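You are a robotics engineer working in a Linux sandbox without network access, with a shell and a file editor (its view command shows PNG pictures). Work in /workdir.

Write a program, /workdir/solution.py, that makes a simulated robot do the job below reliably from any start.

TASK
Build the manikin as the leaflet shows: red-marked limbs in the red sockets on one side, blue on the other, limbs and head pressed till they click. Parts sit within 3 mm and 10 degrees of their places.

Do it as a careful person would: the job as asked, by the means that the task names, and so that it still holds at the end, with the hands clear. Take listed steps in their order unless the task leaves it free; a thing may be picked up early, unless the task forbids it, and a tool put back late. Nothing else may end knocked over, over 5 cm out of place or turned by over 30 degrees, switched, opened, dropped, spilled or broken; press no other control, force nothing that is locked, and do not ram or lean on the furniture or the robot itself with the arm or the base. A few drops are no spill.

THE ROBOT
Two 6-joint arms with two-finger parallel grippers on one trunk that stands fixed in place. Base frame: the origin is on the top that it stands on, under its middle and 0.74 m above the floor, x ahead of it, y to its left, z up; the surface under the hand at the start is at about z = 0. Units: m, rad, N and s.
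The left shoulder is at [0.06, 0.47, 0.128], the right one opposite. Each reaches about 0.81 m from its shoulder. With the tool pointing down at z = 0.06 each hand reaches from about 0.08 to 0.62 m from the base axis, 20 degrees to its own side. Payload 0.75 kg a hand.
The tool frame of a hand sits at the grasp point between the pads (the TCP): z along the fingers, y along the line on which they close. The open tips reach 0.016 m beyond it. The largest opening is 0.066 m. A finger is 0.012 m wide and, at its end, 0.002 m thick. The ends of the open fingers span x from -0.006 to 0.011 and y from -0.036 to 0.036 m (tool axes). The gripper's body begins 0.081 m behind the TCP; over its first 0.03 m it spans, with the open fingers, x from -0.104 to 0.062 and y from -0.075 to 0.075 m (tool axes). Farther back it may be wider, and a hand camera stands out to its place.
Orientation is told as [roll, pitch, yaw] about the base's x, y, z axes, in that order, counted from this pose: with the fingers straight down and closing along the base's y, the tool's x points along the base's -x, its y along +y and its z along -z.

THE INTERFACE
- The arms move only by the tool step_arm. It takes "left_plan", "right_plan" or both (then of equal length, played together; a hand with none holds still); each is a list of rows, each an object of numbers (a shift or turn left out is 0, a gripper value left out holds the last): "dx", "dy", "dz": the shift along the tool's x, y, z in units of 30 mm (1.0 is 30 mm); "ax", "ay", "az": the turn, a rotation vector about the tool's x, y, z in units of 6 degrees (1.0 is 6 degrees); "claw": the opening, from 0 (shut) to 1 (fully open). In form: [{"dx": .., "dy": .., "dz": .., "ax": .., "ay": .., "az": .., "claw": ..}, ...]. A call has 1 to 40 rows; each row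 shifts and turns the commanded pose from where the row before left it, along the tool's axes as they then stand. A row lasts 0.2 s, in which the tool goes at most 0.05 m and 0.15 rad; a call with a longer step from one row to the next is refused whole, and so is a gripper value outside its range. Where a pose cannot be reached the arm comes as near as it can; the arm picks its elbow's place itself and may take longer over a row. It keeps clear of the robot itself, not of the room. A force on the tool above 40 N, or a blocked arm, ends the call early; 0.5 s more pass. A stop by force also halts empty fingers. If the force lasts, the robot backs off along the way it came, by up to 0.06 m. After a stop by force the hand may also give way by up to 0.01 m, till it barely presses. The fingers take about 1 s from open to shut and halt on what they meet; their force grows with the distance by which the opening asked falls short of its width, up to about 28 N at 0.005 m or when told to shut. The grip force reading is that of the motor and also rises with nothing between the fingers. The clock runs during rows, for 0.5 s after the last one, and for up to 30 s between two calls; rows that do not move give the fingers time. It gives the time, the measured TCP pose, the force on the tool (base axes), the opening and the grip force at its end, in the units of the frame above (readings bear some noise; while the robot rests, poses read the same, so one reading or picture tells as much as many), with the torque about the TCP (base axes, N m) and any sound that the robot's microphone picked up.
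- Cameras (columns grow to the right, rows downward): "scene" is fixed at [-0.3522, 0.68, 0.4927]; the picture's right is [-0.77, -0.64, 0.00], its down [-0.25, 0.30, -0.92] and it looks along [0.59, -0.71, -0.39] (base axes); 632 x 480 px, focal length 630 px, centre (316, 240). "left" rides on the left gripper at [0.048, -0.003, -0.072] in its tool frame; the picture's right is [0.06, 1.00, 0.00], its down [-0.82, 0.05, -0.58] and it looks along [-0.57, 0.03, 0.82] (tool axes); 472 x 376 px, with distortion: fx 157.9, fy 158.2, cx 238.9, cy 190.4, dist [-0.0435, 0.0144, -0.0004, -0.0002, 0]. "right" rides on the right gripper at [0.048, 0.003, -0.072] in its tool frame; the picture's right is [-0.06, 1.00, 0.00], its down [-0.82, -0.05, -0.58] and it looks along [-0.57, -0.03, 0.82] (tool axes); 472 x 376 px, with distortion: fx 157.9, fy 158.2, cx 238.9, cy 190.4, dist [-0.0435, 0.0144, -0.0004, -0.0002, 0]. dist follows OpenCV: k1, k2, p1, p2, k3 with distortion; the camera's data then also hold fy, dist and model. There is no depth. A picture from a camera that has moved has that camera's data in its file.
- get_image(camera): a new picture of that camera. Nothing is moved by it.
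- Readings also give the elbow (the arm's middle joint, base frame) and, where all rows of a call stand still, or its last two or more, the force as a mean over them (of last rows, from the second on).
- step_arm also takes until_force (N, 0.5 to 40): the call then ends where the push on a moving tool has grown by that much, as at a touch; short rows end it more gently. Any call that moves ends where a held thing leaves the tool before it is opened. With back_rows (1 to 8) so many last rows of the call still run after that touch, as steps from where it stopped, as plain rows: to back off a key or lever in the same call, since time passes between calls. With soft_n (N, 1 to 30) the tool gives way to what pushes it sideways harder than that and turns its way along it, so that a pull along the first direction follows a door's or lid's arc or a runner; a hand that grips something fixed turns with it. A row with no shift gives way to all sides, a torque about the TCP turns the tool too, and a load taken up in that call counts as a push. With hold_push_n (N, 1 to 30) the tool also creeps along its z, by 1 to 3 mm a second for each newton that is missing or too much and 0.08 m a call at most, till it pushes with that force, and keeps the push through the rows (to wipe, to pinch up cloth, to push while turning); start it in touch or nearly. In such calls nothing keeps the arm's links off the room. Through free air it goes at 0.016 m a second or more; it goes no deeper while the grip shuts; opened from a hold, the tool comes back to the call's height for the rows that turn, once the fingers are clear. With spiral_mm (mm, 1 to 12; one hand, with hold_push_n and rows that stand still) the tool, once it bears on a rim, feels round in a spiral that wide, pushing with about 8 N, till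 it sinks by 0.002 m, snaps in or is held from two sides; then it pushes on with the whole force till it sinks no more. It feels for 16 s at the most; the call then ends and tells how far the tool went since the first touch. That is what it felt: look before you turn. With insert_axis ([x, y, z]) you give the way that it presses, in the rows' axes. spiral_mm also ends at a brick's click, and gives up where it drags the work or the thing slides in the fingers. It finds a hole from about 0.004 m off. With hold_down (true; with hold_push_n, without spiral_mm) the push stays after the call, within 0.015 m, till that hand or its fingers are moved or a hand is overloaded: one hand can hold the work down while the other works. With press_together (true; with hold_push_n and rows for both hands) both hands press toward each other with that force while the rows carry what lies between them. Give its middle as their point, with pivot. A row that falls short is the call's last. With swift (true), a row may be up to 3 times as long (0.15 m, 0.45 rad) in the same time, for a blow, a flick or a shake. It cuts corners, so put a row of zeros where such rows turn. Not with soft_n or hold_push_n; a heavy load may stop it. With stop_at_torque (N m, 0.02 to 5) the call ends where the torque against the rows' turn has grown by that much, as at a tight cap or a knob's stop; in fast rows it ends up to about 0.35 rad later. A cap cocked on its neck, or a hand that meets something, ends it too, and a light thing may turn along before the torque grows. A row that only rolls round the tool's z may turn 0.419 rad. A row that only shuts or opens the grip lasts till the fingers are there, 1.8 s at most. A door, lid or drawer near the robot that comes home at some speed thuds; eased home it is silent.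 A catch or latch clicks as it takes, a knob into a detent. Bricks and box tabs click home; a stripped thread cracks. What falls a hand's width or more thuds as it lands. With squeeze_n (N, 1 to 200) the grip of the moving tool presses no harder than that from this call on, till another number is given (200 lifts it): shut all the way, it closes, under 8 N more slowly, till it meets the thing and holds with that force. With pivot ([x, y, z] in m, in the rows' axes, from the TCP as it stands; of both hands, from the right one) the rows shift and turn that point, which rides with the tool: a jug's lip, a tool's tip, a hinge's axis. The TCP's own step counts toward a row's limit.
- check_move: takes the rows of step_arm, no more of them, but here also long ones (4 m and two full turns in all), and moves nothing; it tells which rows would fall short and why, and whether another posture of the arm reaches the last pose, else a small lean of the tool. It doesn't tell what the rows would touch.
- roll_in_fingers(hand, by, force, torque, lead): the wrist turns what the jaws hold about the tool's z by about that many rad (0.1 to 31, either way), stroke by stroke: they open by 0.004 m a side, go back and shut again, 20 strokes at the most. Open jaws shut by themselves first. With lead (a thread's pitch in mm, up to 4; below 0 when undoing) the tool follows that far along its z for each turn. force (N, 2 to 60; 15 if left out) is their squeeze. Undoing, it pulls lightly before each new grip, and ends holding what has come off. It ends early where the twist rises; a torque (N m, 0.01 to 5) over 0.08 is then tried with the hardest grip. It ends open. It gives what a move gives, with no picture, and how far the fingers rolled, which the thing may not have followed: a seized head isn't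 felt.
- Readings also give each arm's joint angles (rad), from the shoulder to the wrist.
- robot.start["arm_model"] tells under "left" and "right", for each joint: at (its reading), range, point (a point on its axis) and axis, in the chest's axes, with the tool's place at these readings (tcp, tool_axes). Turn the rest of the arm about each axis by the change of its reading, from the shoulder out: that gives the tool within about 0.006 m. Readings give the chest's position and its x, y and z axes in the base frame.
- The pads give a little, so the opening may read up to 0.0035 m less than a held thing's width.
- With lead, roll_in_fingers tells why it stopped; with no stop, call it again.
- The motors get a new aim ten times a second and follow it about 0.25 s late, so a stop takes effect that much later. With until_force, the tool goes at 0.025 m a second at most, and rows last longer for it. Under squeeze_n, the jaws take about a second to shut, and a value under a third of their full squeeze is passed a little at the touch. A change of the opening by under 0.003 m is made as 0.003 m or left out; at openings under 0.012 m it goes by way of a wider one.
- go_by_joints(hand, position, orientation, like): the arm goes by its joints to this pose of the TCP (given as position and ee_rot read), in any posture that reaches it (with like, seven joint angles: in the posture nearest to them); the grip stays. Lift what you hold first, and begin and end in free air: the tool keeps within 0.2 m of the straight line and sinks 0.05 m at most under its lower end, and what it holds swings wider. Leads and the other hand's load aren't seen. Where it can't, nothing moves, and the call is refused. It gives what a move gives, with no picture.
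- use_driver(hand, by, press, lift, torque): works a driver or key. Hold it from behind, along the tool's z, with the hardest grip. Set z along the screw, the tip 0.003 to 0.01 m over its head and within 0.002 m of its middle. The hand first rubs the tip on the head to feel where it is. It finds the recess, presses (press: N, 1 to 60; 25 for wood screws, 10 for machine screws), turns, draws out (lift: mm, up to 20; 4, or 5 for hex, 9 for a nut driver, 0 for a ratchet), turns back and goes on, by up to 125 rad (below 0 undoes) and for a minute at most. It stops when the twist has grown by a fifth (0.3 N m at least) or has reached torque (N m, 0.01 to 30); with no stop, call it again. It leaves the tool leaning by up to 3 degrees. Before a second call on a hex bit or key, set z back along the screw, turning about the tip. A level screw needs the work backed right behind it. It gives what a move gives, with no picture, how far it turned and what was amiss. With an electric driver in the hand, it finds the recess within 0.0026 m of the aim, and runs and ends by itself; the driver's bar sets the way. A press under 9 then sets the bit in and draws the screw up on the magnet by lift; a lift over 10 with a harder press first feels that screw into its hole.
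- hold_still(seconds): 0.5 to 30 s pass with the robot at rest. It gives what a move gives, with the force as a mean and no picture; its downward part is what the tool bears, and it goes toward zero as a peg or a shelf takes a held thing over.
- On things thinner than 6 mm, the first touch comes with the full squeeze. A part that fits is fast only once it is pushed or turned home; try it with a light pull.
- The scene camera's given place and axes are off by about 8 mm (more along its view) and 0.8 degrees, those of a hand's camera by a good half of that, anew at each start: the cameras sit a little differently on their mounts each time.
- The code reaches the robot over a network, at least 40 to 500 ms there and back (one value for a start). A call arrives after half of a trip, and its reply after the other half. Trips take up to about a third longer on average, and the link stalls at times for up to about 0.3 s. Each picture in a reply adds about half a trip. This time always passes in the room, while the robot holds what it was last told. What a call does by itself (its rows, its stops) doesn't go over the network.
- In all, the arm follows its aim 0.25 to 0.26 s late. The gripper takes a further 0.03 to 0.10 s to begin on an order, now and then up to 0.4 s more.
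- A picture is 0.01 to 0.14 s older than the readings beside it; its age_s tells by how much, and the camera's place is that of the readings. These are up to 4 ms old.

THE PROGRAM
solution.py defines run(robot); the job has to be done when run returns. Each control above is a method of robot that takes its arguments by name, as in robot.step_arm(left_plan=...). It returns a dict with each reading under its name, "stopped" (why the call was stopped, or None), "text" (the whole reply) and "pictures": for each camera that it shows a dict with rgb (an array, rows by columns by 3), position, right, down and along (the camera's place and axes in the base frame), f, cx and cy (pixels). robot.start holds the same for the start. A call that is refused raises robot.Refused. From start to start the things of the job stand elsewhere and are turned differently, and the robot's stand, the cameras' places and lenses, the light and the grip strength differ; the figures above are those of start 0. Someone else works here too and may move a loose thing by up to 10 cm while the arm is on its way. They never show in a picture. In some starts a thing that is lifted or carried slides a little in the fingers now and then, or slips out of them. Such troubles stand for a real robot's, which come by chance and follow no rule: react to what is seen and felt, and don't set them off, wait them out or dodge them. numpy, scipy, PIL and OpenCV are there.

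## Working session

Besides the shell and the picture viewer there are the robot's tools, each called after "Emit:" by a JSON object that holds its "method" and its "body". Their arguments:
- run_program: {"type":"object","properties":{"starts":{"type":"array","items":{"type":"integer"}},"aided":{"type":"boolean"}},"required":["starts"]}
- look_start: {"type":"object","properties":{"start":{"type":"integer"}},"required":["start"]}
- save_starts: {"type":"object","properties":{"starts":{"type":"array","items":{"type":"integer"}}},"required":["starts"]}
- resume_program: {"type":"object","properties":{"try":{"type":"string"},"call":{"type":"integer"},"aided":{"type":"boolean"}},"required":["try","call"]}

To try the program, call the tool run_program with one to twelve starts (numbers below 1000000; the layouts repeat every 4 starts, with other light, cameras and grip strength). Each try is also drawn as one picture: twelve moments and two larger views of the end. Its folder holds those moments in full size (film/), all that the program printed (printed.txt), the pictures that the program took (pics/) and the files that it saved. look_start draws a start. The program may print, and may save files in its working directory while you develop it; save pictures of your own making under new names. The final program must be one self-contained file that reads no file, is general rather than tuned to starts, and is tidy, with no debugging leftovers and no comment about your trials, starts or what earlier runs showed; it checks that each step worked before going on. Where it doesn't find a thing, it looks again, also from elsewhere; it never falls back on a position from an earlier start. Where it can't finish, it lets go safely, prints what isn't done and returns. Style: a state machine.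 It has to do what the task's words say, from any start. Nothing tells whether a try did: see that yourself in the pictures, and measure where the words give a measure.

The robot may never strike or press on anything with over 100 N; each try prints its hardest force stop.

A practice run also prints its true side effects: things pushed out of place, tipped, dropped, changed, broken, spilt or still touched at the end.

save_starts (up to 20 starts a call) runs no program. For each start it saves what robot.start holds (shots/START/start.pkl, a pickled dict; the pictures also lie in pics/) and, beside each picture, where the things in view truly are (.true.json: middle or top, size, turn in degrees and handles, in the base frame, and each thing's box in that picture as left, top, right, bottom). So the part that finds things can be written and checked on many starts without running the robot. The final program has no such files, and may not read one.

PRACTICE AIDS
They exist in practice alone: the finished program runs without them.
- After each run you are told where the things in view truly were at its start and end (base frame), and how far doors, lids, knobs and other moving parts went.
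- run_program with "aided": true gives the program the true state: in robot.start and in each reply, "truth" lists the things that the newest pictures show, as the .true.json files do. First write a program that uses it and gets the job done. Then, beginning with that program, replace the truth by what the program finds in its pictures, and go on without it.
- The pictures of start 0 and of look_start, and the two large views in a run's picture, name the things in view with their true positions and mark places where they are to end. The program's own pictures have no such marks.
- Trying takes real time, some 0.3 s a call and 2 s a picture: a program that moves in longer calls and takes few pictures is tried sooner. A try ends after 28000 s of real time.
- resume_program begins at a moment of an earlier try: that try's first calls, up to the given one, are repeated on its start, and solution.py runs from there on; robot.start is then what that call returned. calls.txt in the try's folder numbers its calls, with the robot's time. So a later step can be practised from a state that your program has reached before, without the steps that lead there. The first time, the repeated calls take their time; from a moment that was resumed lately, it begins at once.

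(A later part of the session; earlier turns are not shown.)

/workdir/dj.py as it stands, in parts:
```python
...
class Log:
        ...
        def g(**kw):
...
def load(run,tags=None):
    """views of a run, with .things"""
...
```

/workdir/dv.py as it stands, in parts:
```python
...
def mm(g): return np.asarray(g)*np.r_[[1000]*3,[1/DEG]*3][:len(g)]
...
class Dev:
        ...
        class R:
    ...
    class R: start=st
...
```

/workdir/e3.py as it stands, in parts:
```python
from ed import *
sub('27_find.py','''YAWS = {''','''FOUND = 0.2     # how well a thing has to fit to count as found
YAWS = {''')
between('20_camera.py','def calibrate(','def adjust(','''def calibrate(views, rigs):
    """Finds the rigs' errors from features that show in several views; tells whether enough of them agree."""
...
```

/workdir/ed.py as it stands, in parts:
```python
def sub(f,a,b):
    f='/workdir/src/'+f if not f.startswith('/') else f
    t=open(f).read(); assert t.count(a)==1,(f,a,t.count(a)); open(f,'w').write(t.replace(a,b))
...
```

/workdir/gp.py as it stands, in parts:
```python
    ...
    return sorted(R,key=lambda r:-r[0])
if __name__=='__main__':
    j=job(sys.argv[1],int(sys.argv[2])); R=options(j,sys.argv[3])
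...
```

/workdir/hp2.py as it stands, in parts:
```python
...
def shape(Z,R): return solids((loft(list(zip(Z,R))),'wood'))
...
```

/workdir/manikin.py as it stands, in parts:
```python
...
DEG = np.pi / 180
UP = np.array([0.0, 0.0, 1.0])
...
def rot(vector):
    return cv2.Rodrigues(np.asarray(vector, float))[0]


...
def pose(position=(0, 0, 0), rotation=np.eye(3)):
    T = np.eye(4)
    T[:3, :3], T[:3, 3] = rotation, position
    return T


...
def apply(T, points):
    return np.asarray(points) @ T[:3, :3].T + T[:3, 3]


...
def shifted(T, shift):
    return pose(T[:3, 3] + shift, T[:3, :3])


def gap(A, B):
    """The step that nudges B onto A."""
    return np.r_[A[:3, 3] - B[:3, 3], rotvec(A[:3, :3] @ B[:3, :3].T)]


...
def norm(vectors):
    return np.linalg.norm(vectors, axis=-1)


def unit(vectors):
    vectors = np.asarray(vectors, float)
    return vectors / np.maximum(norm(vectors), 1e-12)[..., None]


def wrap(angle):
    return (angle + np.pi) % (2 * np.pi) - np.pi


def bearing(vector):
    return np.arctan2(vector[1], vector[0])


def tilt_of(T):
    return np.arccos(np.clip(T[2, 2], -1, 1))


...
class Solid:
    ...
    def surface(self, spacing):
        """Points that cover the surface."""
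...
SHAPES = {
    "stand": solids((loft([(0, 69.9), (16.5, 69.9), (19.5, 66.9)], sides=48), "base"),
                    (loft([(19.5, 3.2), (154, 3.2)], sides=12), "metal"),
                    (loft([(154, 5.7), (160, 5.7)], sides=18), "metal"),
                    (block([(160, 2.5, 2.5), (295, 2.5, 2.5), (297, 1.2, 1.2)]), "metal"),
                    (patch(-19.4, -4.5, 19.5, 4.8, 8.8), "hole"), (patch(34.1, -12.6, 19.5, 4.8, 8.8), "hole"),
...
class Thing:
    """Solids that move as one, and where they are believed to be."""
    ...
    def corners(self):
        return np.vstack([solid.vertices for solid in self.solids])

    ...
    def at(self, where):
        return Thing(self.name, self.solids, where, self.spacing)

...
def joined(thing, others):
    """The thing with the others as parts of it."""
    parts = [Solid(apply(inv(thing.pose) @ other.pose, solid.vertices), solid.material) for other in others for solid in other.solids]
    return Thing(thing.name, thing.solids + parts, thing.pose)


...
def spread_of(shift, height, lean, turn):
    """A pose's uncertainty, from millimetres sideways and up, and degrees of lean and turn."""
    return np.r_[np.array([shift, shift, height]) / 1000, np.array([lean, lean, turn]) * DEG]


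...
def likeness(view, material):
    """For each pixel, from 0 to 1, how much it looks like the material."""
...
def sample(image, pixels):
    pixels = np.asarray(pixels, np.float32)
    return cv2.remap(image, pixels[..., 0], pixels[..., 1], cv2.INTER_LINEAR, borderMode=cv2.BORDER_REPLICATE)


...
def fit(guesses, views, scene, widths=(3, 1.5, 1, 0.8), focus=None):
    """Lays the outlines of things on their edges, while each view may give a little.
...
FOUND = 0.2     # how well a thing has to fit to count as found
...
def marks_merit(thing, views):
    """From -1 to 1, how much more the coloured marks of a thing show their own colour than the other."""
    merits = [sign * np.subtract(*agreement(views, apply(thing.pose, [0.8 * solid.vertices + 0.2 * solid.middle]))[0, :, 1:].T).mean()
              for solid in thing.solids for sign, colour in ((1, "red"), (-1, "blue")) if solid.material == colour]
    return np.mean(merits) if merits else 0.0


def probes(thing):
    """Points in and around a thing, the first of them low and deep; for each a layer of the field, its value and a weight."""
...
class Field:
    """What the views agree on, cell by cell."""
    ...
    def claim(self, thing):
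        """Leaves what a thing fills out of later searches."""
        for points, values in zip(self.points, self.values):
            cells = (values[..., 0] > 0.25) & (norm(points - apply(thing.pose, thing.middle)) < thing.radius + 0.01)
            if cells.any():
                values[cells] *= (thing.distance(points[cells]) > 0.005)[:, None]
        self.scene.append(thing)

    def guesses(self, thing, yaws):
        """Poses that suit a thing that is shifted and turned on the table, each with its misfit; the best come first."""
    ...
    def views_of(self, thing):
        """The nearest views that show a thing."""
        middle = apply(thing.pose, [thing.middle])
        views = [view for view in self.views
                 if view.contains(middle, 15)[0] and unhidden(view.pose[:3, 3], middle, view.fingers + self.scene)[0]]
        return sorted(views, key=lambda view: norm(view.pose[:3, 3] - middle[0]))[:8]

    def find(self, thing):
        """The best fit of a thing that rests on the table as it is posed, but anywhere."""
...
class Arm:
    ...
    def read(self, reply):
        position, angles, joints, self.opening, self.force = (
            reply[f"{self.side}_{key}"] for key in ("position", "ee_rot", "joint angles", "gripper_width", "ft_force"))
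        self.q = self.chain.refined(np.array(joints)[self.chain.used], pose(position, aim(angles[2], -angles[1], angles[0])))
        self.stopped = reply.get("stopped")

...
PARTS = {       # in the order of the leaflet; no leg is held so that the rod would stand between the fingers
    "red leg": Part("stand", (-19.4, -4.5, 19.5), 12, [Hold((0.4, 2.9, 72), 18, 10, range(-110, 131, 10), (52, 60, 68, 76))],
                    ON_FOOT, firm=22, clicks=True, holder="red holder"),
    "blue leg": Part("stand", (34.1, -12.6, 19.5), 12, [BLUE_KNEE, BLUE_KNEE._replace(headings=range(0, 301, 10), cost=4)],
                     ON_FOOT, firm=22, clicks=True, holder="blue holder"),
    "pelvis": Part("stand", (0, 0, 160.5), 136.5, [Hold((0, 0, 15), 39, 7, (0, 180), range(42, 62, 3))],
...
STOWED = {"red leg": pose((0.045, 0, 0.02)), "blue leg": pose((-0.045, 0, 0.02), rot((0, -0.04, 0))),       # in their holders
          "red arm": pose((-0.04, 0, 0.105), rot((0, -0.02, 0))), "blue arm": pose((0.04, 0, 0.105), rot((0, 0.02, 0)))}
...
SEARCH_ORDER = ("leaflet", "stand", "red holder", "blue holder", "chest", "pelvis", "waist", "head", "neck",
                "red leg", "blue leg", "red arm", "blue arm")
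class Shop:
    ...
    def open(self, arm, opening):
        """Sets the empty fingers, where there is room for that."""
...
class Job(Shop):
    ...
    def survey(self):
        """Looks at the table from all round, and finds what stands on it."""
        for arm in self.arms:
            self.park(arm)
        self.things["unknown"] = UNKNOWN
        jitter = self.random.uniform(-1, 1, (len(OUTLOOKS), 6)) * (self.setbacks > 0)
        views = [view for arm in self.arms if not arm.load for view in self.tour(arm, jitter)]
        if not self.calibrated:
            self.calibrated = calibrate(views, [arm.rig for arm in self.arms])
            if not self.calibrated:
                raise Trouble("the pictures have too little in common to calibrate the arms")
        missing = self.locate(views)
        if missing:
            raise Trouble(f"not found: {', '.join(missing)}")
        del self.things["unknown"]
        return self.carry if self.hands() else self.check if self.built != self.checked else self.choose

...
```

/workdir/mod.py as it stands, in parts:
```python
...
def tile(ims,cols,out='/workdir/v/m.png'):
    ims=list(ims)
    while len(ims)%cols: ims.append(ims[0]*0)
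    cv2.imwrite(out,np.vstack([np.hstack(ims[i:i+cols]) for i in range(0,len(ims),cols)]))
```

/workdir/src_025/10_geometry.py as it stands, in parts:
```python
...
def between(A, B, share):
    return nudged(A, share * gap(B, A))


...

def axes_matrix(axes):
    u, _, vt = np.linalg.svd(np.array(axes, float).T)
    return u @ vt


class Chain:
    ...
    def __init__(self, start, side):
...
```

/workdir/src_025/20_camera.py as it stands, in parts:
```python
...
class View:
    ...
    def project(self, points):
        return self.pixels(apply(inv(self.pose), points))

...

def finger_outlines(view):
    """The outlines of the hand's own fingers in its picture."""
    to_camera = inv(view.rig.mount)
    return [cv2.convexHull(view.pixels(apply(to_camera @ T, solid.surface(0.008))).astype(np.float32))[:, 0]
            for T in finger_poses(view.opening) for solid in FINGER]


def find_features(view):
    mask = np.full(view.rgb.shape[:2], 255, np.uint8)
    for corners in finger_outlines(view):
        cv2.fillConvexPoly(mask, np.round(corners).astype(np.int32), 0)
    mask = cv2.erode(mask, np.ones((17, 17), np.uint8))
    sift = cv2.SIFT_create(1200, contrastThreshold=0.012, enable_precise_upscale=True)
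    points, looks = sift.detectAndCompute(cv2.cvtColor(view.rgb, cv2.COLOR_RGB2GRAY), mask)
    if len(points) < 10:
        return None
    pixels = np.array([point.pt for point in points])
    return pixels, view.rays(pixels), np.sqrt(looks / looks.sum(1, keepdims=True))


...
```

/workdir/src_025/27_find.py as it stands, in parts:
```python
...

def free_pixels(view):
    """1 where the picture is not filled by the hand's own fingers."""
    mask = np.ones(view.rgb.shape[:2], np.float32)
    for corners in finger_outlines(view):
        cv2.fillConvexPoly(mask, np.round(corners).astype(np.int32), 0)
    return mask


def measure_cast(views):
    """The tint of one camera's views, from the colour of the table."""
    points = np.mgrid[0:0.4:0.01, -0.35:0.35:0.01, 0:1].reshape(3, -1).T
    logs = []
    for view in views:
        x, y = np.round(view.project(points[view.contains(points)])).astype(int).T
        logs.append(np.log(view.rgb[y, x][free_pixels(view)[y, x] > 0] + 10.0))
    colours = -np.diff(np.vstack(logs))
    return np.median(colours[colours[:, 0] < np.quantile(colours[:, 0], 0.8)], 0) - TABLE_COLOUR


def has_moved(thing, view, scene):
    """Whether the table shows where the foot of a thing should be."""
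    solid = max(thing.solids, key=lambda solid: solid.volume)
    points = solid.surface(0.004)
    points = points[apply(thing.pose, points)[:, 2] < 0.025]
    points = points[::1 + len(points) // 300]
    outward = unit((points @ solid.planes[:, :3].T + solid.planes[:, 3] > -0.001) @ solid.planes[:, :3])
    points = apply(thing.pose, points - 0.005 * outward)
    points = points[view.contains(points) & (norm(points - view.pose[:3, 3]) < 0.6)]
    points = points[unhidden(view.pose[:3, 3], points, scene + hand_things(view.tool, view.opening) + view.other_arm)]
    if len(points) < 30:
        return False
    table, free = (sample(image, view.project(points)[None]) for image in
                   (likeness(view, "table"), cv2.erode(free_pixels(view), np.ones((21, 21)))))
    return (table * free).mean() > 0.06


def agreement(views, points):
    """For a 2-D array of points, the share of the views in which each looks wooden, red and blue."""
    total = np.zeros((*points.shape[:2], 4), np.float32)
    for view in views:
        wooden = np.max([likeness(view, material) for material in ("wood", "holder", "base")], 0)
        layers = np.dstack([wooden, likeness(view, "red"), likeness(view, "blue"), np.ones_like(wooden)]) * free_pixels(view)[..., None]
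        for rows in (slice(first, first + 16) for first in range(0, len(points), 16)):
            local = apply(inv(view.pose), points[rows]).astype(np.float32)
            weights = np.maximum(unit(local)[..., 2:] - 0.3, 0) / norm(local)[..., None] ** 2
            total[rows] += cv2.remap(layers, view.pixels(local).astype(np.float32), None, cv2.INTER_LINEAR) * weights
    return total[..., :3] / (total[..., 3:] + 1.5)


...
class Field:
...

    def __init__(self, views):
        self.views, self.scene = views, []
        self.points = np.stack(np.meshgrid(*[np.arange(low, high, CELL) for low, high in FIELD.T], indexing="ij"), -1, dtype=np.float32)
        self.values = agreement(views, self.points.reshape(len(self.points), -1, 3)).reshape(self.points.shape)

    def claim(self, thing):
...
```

View /workdir/v/m.png

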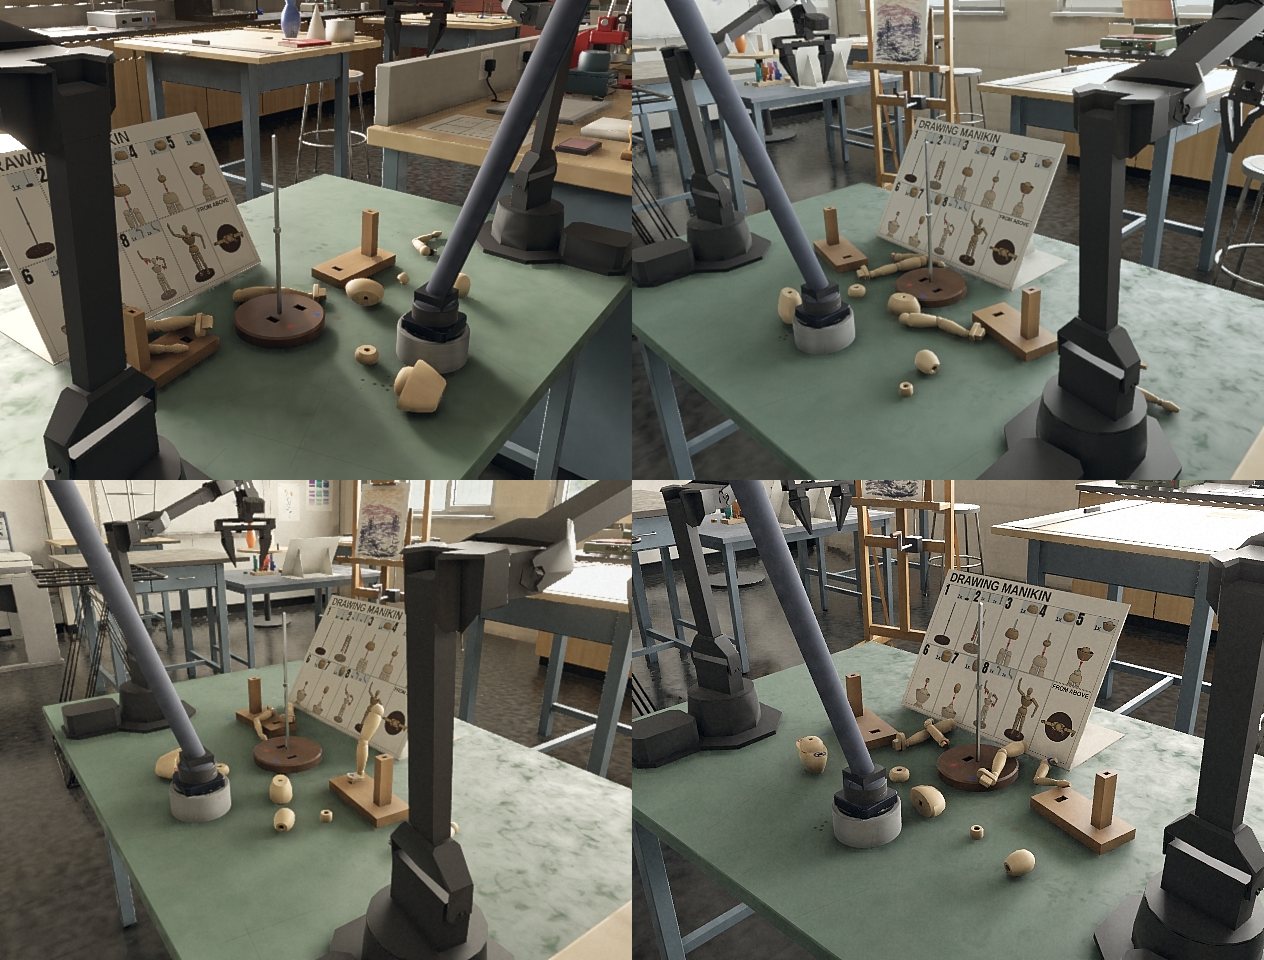

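```bash
cd /workdir && export OMP_NUM_THREADS=1 && cat > t1.py <<'E'
from dj import *
def downs(thing,count=1500):
    k=np.arange(count)+.5; z=1-2*k/count; a=k*2.39996
    D=np.c_[np.sqrt(1-z*z)*np.cos(a),np.sqrt(1-z*z)*np.sin(a),z]
    c=np.average([s.vertices.mean(0) for s in thing.solids],0,[s.volume for s in thing.solids])
    h=((thing.corners-c)@D.T).max(0)
    return D,h,c
for n in PARTS:
    t=Thing(n,SHAPES[n]); D,h,c=downs(t)
    near=D@D.T>np.cos(18*DEG)
    m=np.flatnonzero(h<=np.where(near,h,9).min(1))
    print(n,mm(c),[(round(np.arccos(-D[i,2])/DEG),round(bearing(D[i])/DEG),round(h[i]*1e3,1)) for i in m[np.argsort(h[m])]])
E
python t1.py
```

```text
red leg [ 0.37  2.82 69.47] [(89, 175, np.float64(11.9)), (89, 5, np.float64(12.1)), (88, 25, np.float64(12.2)), (89, 90, np.float64(12.3)), (89, 122, np.float64(12.7)), (90, 69, np.float64(12.8)), (95, -59, np.float64(15.9)), (96, -99, np.float64(16.5)), (96, -79, np.float64(16.5))]
blue leg [-6.52  2.22 70.83] [(94, 14, np.float64(11.5)), (93, 34, np.float64(13.0)), (83, -175, np.float64(13.0)), (82, 140, np.float64(16.5)), (86, 85, np.float64(17.1)), (83, 120, np.float64(18.0))]
pelvis [-0.   -0.   13.53] [(2, -87, np.float64(14.2)), (178, 69, np.float64(19.1)), (93, 87, np.float64(19.6)), (95, -91, np.float64(19.7))]
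waist [-0. -0.  9.] [(178, 69, np.float64(9.5)), (2, -87, np.float64(9.5))]
chest [-0.   -0.   27.01] [(77, -92, np.float64(19.3)), (78, 91, np.float64(19.4)), (2, -87, np.float64(27.4)), (178, 69, np.float64(31.3))]
neck [-0.   -0.    7.51] [(178, 69, np.float64(7.8)), (2, -87, np.float64(7.8)), (89, 142, np.float64(9.9)), (88, -113, np.float64(10.0)), (89, -80, np.float64(10.0)), (89, 37, np.float64(10.0)), (89, 5, np.float64(10.0)), (89, 175, np.float64(10.0)), (88, 110, np.float64(10.0)), (89, 57, np.float64(10.0)), (89, -133, np.float64(10.0)), (89, -48, np.float64(10.0)), (89, -28, np.float64(10.0)), (89, -165, np.float64(10.0)), (89, 90, np.float64(10.0))]
head [-0.   -0.   20.92] [(86, 52, np.float64(16.0)), (87, -53, np.float64(16.0)), (86, 157, np.float64(16.0)), (87, -158, np.float64(16.0)), (87, 97, np.float64(16.0)), (85, -98, np.float64(16.0)), (88, -8, np.float64(16.0)), (86, 20, np.float64(16.0)), (158, 157, np.float64(18.7)), (2, -87, np.float64(21.3))]
blue arm [ 33.58  -3.06 -20.41] [(102, -77, np.float64(9.0)), (85, 92, np.float64(9.5))]
red arm [-33.55  -0.37  34.39] [(85, -98, np.float64(8.9)), (93, 87, np.float64(9.5))]
```

```bash
cd /workdir && export OMP_NUM_THREADS=1 && cat > tl.py <<'E'
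# tests of the search for fallen parts on run 026
from dj import *
import re
def surveys(s):
    L=[l for l in open(f'runs/026_start{s}/out.txt') if l.startswith('SURVEY')]; out=[]
    for l in L:
        a,b=map(int,l.split()[1:3]); out.append((a,b,eval(l[l.index('['):])))
    return out
def get(s,k):
    a,b,gone=surveys(s)[k]; V=list(load(f'026_start{s}',range(a,b+1)).values()); return V,gone,V[-1].e['truth']
def judge(n,T,tr):
    t=tr.get(n); th=Thing(n,SHAPES[n],T); c=apply(T,th.middle)
    return 1000*norm((c-t['centre'])), tilt_of(T)/DEG-t['tilt'], wrap(bearing(T[:3,0])-t['yaw']*DEG)/DEG
E
cat > t1.py <<'E'
from tl import *
def towards(axis):
    axis=unit(axis); return rot(unit(np.cross(UP,axis)+1e-9)*np.arccos(np.clip(axis[2],-1,1)))
def sphere(count):
    k=np.arange(count)+.5; z=1-2*k/count
    return np.c_[np.sqrt(1-z*z)*np.cos(2.4*k),np.sqrt(1-z*z)*np.sin(2.4*k),z]
def attitudes(thing,round_,limb):
    c=np.average([s.vertices.mean(0) for s in thing.solids],0,[s.volume for s in thing.solids])
    U=np.array([rot((0,a*DEG,0))@UP for a in range(181)]) if round_ else np.vstack([UP,-UP,sphere(2000)])
    h=((c-thing.corners)@U.T).max(0)
    m=np.flatnonzero(h<=np.where(U@U.T>np.cos(20*DEG),h,9).min(1))
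    L=[(U[i],0) for i in m]
    if limb:
        L+=[(U[i],.02) for i in m]
        W=sphere(200); hw=((c-thing.corners)@W.T).max(0); L+=[(u,0) for u in W[hw<h.min()+.02]]
    return [pose((0,0,z-(thing.corners@u).min()),towards(u).T) for u,z in L]
def find_fallen(F,thing,log=False):
    t=time.time(); G=[]
    A=attitudes(thing,len(PARTS[thing.name].turns)>1,PARTS[thing.name].holder)
    for T in A: G+=[(m,W) for m,W in islice(F.guesses(thing.at(T),np.arange(0,360,8)*DEG),3)]
    G.sort(key=lambda g:g[0]); t1=time.time(); R=[]
    for m,W in G[:24]:
        views=F.views_of(thing.at(W))
        f=fit([(thing.at(W),spread_of(3,3,5,5),thing.middle)],views,F.scene,(2,1,.8))[0]
        R.append((f.score+.2*marks_merit(thing.at(f.pose),views),m,f.count,f.pose))
    return R,len(A),t1-t,time.time()-t1
if __name__=='__main__':
  for s in map(int,sys.argv[1].split(',')):
   for k in map(int,sys.argv[2].split(',')):
    V,gone,tr=get(s,k); F=Field(V); things=V[-1].things
    stowed=[n for n in STOWED if n not in gone]
    for n in SEARCH_ORDER:
        if n in gone or n in stowed: continue
        th=Thing(n,SHAPES[n],pose(),.012 if n=='leaflet' else .004)
        th=joined(th,[Thing(m,SHAPES[m],STOWED[m]) for m in stowed if PARTS[m].holder==n])
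        f=F.find(th)
        if f.score>FOUND: F.claim(th.at(f.pose))
        else: print('  not found',n,f.score)
    for n in [n for n in SEARCH_ORDER if n in gone][::1 if k<2 else 1]:
        th=Thing(n,SHAPES[n]); R,na,t1,t2=find_fallen(F,th)
        i=int(np.argmax([r[0] for r in R])); ok=[j for j,r in enumerate(R) if judge(n,r[3],tr)[0]<10]
        print(s,k,'%-8s'%n,'att',na,'t %.0f %.0f'%(t1,t2),'best #%d sc %.2f mf %.2f n%d'%(i,*R[i][:3]),'err %.0f %.0f %.0f'%judge(n,R[i][3],tr),'z',tr[n]['centre'][2],'| first near',ok[:1],'| others',' '.join('%.2f:%.0f/%.0f/%.0f'%(r[0],*judge(n,r[3],tr)) for r in sorted(R,key=lambda r:-r[0]) if norm(mm(gap(r[3],R[i][3])))>20)[:60],flush=True)
        if R[i][0]>FOUND: F.claim(th.at(R[i][3]))
E
(timeout 550 python t1.py 0,1,2,3 0 > /tmp/a.txt 2>&1 & timeout 550 python t1.py 4,5,6,7 0 > /tmp/b.txt 2>&1; wait); cat /tmp/a.txt /tmp/b.txt
```

```text
0 0 red leg  att 74 t 4 4 best #13 sc 0.08 mf 0.87 n69 err 382 -26 65 z 0.024 | first near [] | others 0.07:409/-29/-79 0.07:381/-16/-98 0.07:389/-25/-99 0.07:375/
0 0 blue arm att 81 t 3 5 best #0 sc 0.45 mf 0.58 n361 err 2 1 0 z 0.007 | first near [0] | others 0.33:9/2/-1 0.32:11/9/-1 0.29:16/2/0 0.27:19/-0/2 0.27:24/2/
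  not found blue holder 0.08708688557578825
  not found neck 0.06911052069572175
1 0 red leg  att 74 t 6 4 best #19 sc 0.34 mf 0.78 n295 err 5 -1 -19 z 0.011 | first near [0] | others 0.31:6/-1/138 0.31:5/1/143 0.29:12/1/-35 0.28:12/-0/-35 0.28
1 0 blue arm att 81 t 5 3 best #9 sc 0.17 mf 0.86 n62 err 308 -33 160 z 0.011 | first near [] | others 0.13:303/-8/124 0.11:327/-9/112 0.10:256/-40/142 0.10:321/-2
2 0 red leg  att 74 t 4 6 best #8 sc 0.44 mf 0.69 n344 err 6 0 31 z 0.011 | first near [1] | others 0.44:4/0/-1 0.43:3/0/-85 0.43:3/1/-141 0.39:9/0/35 0.39:9/0/
2 0 blue arm att 81 t 3 6 best #0 sc 0.47 mf 0.46 n272 err 3 -2 -0 z 0.011 | first near [0] | others 0.32:8/4/3 0.32:13/17/-2 0.29:11/-19/-53 0.28:13/-25/-51 0.2
3 0 blue leg att 68 t 4 3 best #2 sc 0.40 mf 0.78 n270 err 7 -4 13 z 0.014 | first near [0] | others 0.39:5/1/-22 0.39:7/-0/1 0.17:32/0/112 0.12:341/-6/65 0.11:3
4 0 blue leg att 68 t 3 4 best #0 sc 0.14 mf 0.80 n277 err 348 79 104 z 0.088 | first near [] | others 0.12:338/75/96 0.12:456/84/104 0.11:449/79/100 0.11:422/68/8
4 0 red arm  att 74 t 3 4 best #23 sc 0.18 mf 0.94 n240 err 41 -64 -115 z 0.021 | first near [] | others 0.17:32/-78/-102 0.16:34/-55/-119 0.12:139/10/-113 0.10:63/-
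5 0 blue leg att 68 t 3 4 best #8 sc 0.21 mf 0.79 n344 err 436 3 63 z 0.014 | first near [] | others 0.21:431/1/107 0.20:429/-1/100 0.20:417/-6/142 0.19:426/12/2
5 0 red arm  att 74 t 3 3 best #15 sc 0.16 mf 0.91 n188 err 13 24 81 z 0.008 | first near [] | others 0.11:677/-55/-88 0.06:674/30/117 0.04:661/31/-113 0.03:492/-
6 0 red leg  att 74 t 5 4 best #5 sc 0.43 mf 0.78 n328 err 1 -0 6 z 0.011 | first near [0] | others 0.42:4/-0/-31 0.41:3/0/142 0.27:10/5/-12 0.26:5/5/164 0.26:6
6 0 blue arm att 81 t 4 4 best #0 sc 0.30 mf 0.81 n264 err 7 -12 -6 z 0.022 | first near [0] | others 0.19:467/-7/-180 0.17:457/-5/-178 0.16:11/-31/-90 0.15:462/-
7 0 red leg  att 74 t 4 1 best #5 sc 0.12 mf 0.78 n108 err 309 -9 -142 z 0.011 | first near [] | others 0.08:318/-1/-161 0.07:306/-1/-164 0.03:457/1/-71 0.03:321/-6
7 0 blue arm att 81 t 4 4 best #16 sc 0.24 mf 0.88 n221 err 15 2 -0 z 0.007 | first near [] | others 0.16:883/-7/-44 0.13:847/-8/179 0.11:49/28/-80 0.11:48/28/-7
```

```bash
cd /workdir && export OMP_NUM_THREADS=1 && cat > t2.py <<'E'
from t1 import *
from mod import tile
ims=[]
for s in (0,1,4,5,7,6):
    V,gone,tr=get(s,0); F=Field(V)
    stowed=[n for n in STOWED if n not in gone]
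    for n in SEARCH_ORDER:
        if n in gone or n in stowed: continue
        th=Thing(n,SHAPES[n],pose(),.012 if n=='leaflet' else .004)
        th=joined(th,[Thing(m,SHAPES[m],STOWED[m]) for m in stowed if PARTS[m].holder==n])
        f=F.find(th)
        if f.score>FOUND: F.claim(th.at(f.pose))
    a=F.values[...,0]; im=np.dstack([a[:,:,4:8].max(2),a[:,:,1:4].max(2),a[:,:,1]])
    im=cv2.resize((np.clip(im,0,1)*255).astype(np.uint8),None,fx=2.5,fy=2.5,interpolation=cv2.INTER_NEAREST)
    for n in gone:
        c=(np.array(tr[n]['centre'][:2])-FIELD[0,:2])/CELL*2.5; cv2.circle(im,(int(c[1]),int(c[0])),35,(0,0,255),1)
    im=np.ascontiguousarray(im[::-1,::-1]); cv2.putText(im,str(s),(2,14),0,.5,(0,255,255),1); ims.append(im)
tile(ims,3)
E
python t2.py
```

```text
(no output)
```

View /workdir/v/m.png

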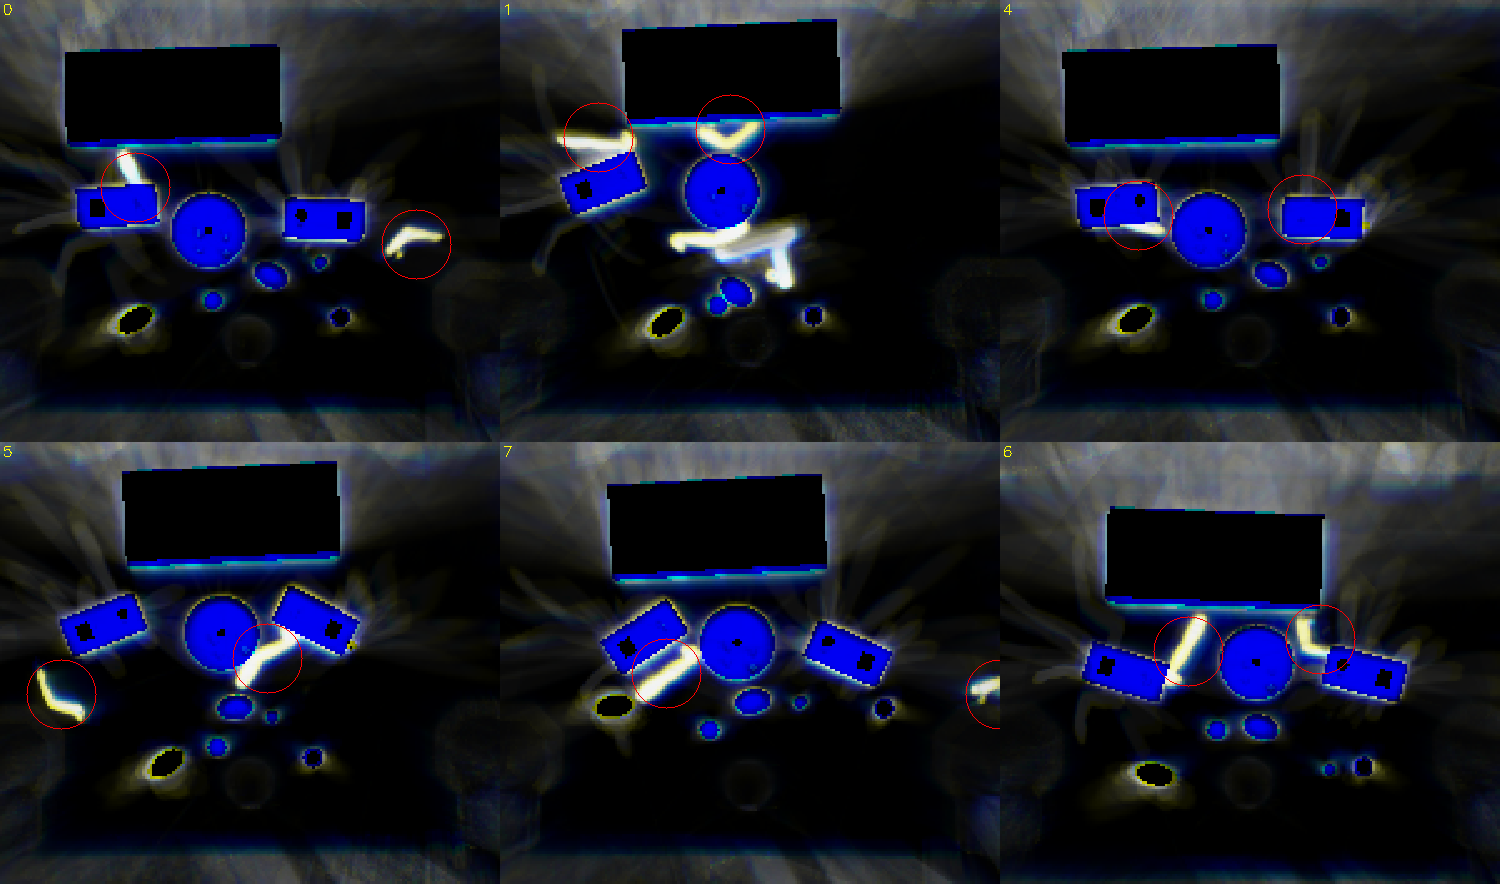

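```bash
cd /workdir && export OMP_NUM_THREADS=1 && cat > t2.py <<'E'
from t1 import *
for s,n in ((5,'blue leg'),(5,'red arm'),(7,'red leg')):
    V,gone,tr=get(s,0); F=Field(V); th=Thing(n,SHAPES[n]); t=tr[n]
    R=[]
    for T in attitudes(th,0,0):
      if abs(tilt_of(T)/DEG-t['tilt'])<4:
        W=pose(rotation=rot(UP*(t['yaw']*DEG-bearing(T[:3,0]))))@T; W=shifted(W,(t['centre']-apply(W,th.middle))*(1,1,0))
        f=fit([(th.at(W),spread_of(3,3,5,5),th.middle)],F.views_of(th.at(W)),[],(2,1,.8))[0]; R.append((f.score,f.pose,T,f.count))
    sc,W,T,c=max(R,key=lambda r:r[0]); print(s,n,sc,c,judge(n,W,tr))
    p,l,v,w=probes(th.at(W)); ix=np.round((p-FIELD[0])/CELL).astype(int); a=F.values[ix[:,0],ix[:,1],ix[:,2],l]
    print('misfit',(a-v)**2@w,'marks',a[l>0],w[l>0], 'n',len(p),'var',v[l==0].var())
    for lo in np.arange(0,1,.15):
        m=(l==0)&(v>=lo)&(v<lo+.15)
        if m.any(): print('  %.2f n%d actual %.2f sd %.2f'%(v[m].mean(),m.sum(),a[m].mean(),a[m].std()))
E
python t2.py
```

```text
5 blue leg 0.1662318163866333 386 (np.float64(6.589602196887978), np.float64(-6.956932237074682), np.float64(12.5997981970894))
misfit 2.009278250949955 marks [0.05] [0.1] n 301 var 0.127174033446712
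  0.05 n126 actual 0.55 sd 0.34
  0.22 n38 actual 0.74 sd 0.26
  0.36 n21 actual 0.75 sd 0.19
  0.51 n18 actual 0.72 sd 0.22
  0.68 n32 actual 0.75 sd 0.16
  0.82 n8 actual 0.83 sd 0.14
  0.94 n57 actual 0.73 sd 0.29
5 red arm 0.4245164073861531 322 (np.float64(4.474133333628182), np.float64(0.4273852317600557), np.float64(-0.2484155936593881))
misfit 0.4877748376675244 marks [0.08] [0.1] n 301 var 0.10768874999999999
  0.05 n166 actual 0.17 sd 0.19
  0.22 n30 actual 0.38 sd 0.24
  0.37 n25 actual 0.51 sd 0.20
  0.50 n14 actual 0.57 sd 0.21
  0.68 n16 actual 0.74 sd 0.14
  0.81 n15 actual 0.81 sd 0.11
  0.94 n34 actual 0.89 sd 0.08
7 red leg 0.36934080405635145 376 (np.float64(8.005551210333984), np.float64(0.09288472770558087), np.float64(-34.182088303499036))
misfit 1.1788659913244708 marks [0.] [0.1] n 301 var 0.13308979555555558
  0.04 n132 actual 0.47 sd 0.24
  0.22 n22 actual 0.73 sd 0.13
  0.37 n21 actual 0.73 sd 0.17
  0.50 n20 actual 0.72 sd 0.17
  0.67 n36 actual 0.81 sd 0.11
  0.83 n10 actual 0.91 sd 0.04
  0.94 n59 actual 0.95 sd 0.02
```

```bash
cd /workdir && export OMP_NUM_THREADS=1 && python - <<'E'
from ed import *
sub('10_geometry.py','''def axes_matrix(axes):''','''def towards(direction):
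    """The shortest turn from straight up to a direction."""
    return rot(unit(np.cross(UP, direction) + 1e-9) * np.arccos(np.clip(unit(direction)[2], -1, 1)))


def sphere(count):
    """Directions that are spread evenly."""
    z, turn = np.linspace(1, -1, count), 2.4 * np.arange(count)
    return np.c_[np.sqrt(1 - z * z) * np.cos(turn), np.sqrt(1 - z * z) * np.sin(turn), z]


def axes_matrix(axes):''')
between('20_camera.py','def finger_outlines(view):','    sift = ','''def free_pixels(view, things, margin=0):
    """1 where none of the things shows, nor anything within so many pixels of them."""
    mask = np.ones(view.rgb.shape[:2], np.uint8)
    for thing in things:
        for solid in thing.solids:
            corners = cv2.convexHull(view.project(apply(thing.pose, solid.surface(thing.spacing))).astype(np.float32))
            cv2.fillConvexPoly(mask, np.round(corners).astype(np.int32), 0)
    return cv2.erode(mask, np.ones((2 * margin + 1,) * 2))


def find_features(view):
''')
sub('20_camera.py','cv2.COLOR_RGB2GRAY), mask)','cv2.COLOR_RGB2GRAY), free_pixels(view, view.fingers, 8))')
between('27_find.py','def free_pixels(view):','def measure_cast','')
sub('27_find.py','free_pixels(view)[y, x] > 0','free_pixels(view, view.fingers)[y, x] > 0')
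sub('27_find.py','''    table, free = (sample(image, view.project(points)[None]) for image in
                   (likeness(view, "table"), cv2.erode(free_pixels(view), np.ones((21, 21)))))
    return (table * free).mean() > 0.06''','''    return sample(likeness(view, "table") * free_pixels(view, view.fingers, 10), view.project(points)[None]).mean() > 0.06''')
sub('27_find.py','''    if len(points) < 30:
        return False
    return sample(likeness(view, "table") * free_pixels(view, view.fingers, 10), view.project(points)[None]).mean() > 0.06''','''    table = likeness(view, "table") * free_pixels(view, view.fingers, 10)
    return len(points) > 30 and sample(table, view.project(points)[None]).mean() > 0.06''')
sub('27_find.py','''def agreement(views, points):
    """For a 2-D array of points, the share of the views in which each looks wooden, red and blue."""''','''def agreement(views, points, known=()):
    """For a 2-D array of points, the share of the views in which each looks wooden, red and blue.

    Where known things show, a view says little.
    """''')
sub('27_find.py','''np.ones_like(wooden)]) * free_pixels(view)[..., None]
''','''np.ones_like(wooden)])
        layers[free_pixels(view, known, 1) == 0] = (0.04, 0, 0, 0.08)
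        layers *= free_pixels(view, view.fingers)[..., None]
''')
sub('27_find.py','''    def __init__(self, views):
        self.views, self.scene = views, []
''','''    def __init__(self, views, known=()):
        self.views, self.scene = views, []
''')
sub('27_find.py','''self.points.reshape(len(self.points), -1, 3)).reshape(self.points.shape)
''','''self.points.reshape(len(self.points), -1, 3), known).reshape(self.points.shape)
        for thing in known:
            self.claim(thing)
''')
E
python build.py; python - <<'E'
import re
t=open('/workdir/t1.py').read()
t=t.replace("""    for n in [n for n in SEARCH_ORDER if n in gone][::1 if k<2 else 1]:
""","""    for n in [n for n in SEARCH_ORDER if n in gone][::1 if k<2 else 1]:
        t0=time.time(); F=Field(V,F.scene); t0=time.time()-t0
""").replace("'t %.0f %.0f'%(t1,t2)","'t %.0f %.0f %.0f'%(t0,t1,t2)")
open('/workdir/t1.py','w').write(t)
E
(timeout 550 python t1.py 0,1,2,3 0 > /tmp/a.txt 2>&1 & timeout 550 python t1.py 4,5,6,7 0 > /tmp/b.txt 2>&1; wait); cat /tmp/a.txt /tmp/b.txt
```

```text
0 0 red leg  att 74 t 4 2 5 best #16 sc 0.42 mf 0.94 n317 err 4 -1 3 z 0.024 | first near [1] | others 0.41:4/-0/-7 0.39:8/-0/-84 0.38:4/-1/12 0.38:5/-3/15 0.37:12
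0 0 blue arm att 81 t 4 2 6 best #23 sc 0.45 mf 0.68 n351 err 4 1 0 z 0.007 | first near [0] | others 0.32:11/9/-1 0.29:16/2/0 0.27:19/-0/2 0.27:24/2/2 0.27:22/3/
  not found blue holder 0.08708688557578825
  not found neck 0.06911052069572175
1 0 red leg  att 74 t 4 4 5 best #1 sc 0.34 mf 0.61 n295 err 5 -1 -19 z 0.011 | first near [1] | others 0.33:5/1/141 0.32:6/1/143 0.31:6/-1/138 0.31:5/1/143 0.31:8/
1 0 blue arm att 81 t 4 4 5 best #15 sc 0.17 mf 0.88 n245 err 72 -7 48 z 0.011 | first near [] | others 0.16:58/-2/149 0.13:277/42/-140 0.12:281/-35/-169 0.11:269/2
2 0 red leg  att 74 t 4 2 6 best #6 sc 0.44 mf 0.66 n344 err 6 0 31 z 0.011 | first near [1] | others 0.44:4/0/-1 0.43:3/0/-85 0.43:3/1/-141 0.39:9/0/35 0.39:9/0/
2 0 blue arm att 81 t 4 2 6 best #0 sc 0.47 mf 0.42 n272 err 3 -2 -0 z 0.011 | first near [0] | others 0.32:8/4/3 0.32:13/17/-2 0.28:13/-25/-51 0.27:19/24/11 0.26:
3 0 blue leg att 68 t 4 2 6 best #3 sc 0.40 mf 0.75 n264 err 6 -2 9 z 0.014 | first near [0] | others 0.39:5/1/-22 0.39:6/2/-32 0.36:7/3/-96 0.36:6/4/-136 0.35:6/
4 0 blue leg att 68 t 4 2 5 best #6 sc 0.17 mf 0.84 n254 err 336 109 119 z 0.088 | first near [] | others 0.17:335/102/104 0.16:345/83/-118 0.16:330/71/84 0.16:338/94
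4 0 red arm  att 74 t 4 2 5 best #1 sc 0.24 mf 0.71 n274 err 11 -42 -73 z 0.021 | first near [] | others 0.23:33/-1/49 0.21:28/-83/-94 0.20:45/-67/82 0.20:23/-72/-85
5 0 blue leg att 68 t 4 3 6 best #2 sc 0.42 mf 0.73 n393 err 3 2 -17 z 0.014 | first near [0] | others 0.39:4/-2/11 0.35:4/4/-133 0.30:12/-10/-176 0.22:27/25/37 0.
5 0 red arm  att 74 t 4 2 6 best #8 sc 0.44 mf 0.59 n321 err 5 2 -0 z 0.008 | first near [0] | others 0.36:9/-11/-2 0.29:4/23/-9 0.28:4/24/-12 0.22:6/-2/69 0.21:5
6 0 red leg  att 74 t 4 3 6 best #10 sc 0.44 mf 0.71 n324 err 2 -1 -15 z 0.011 | first near [0] | others 0.42:5/0/-32 0.42:2/-0/139 0.41:1/0/139 0.41:5/1/-34 0.41:3/
6 0 blue arm att 81 t 4 2 5 best #9 sc 0.36 mf 0.81 n309 err 2 -4 -2 z 0.022 | first near [0] | others 0.29:10/-21/-4 0.26:12/12/9 0.21:12/-34/-60 0.20:14/-29/-68 
7 0 red leg  att 74 t 4 3 6 best #1 sc 0.43 mf 0.75 n340 err 4 0 -27 z 0.011 | first near [0] | others 0.41:5/-0/127 0.40:9/0/-35 0.40:4/-0/141 0.39:11/0/-36 0.38:
7 0 blue arm att 81 t 4 2 6 best #4 sc 0.24 mf 0.89 n221 err 15 2 -0 z 0.007 | first near [] | others 0.22:16/9/-5 0.22:17/5/-1 0.16:53/63/167 0.16:45/76/136 0.15
```

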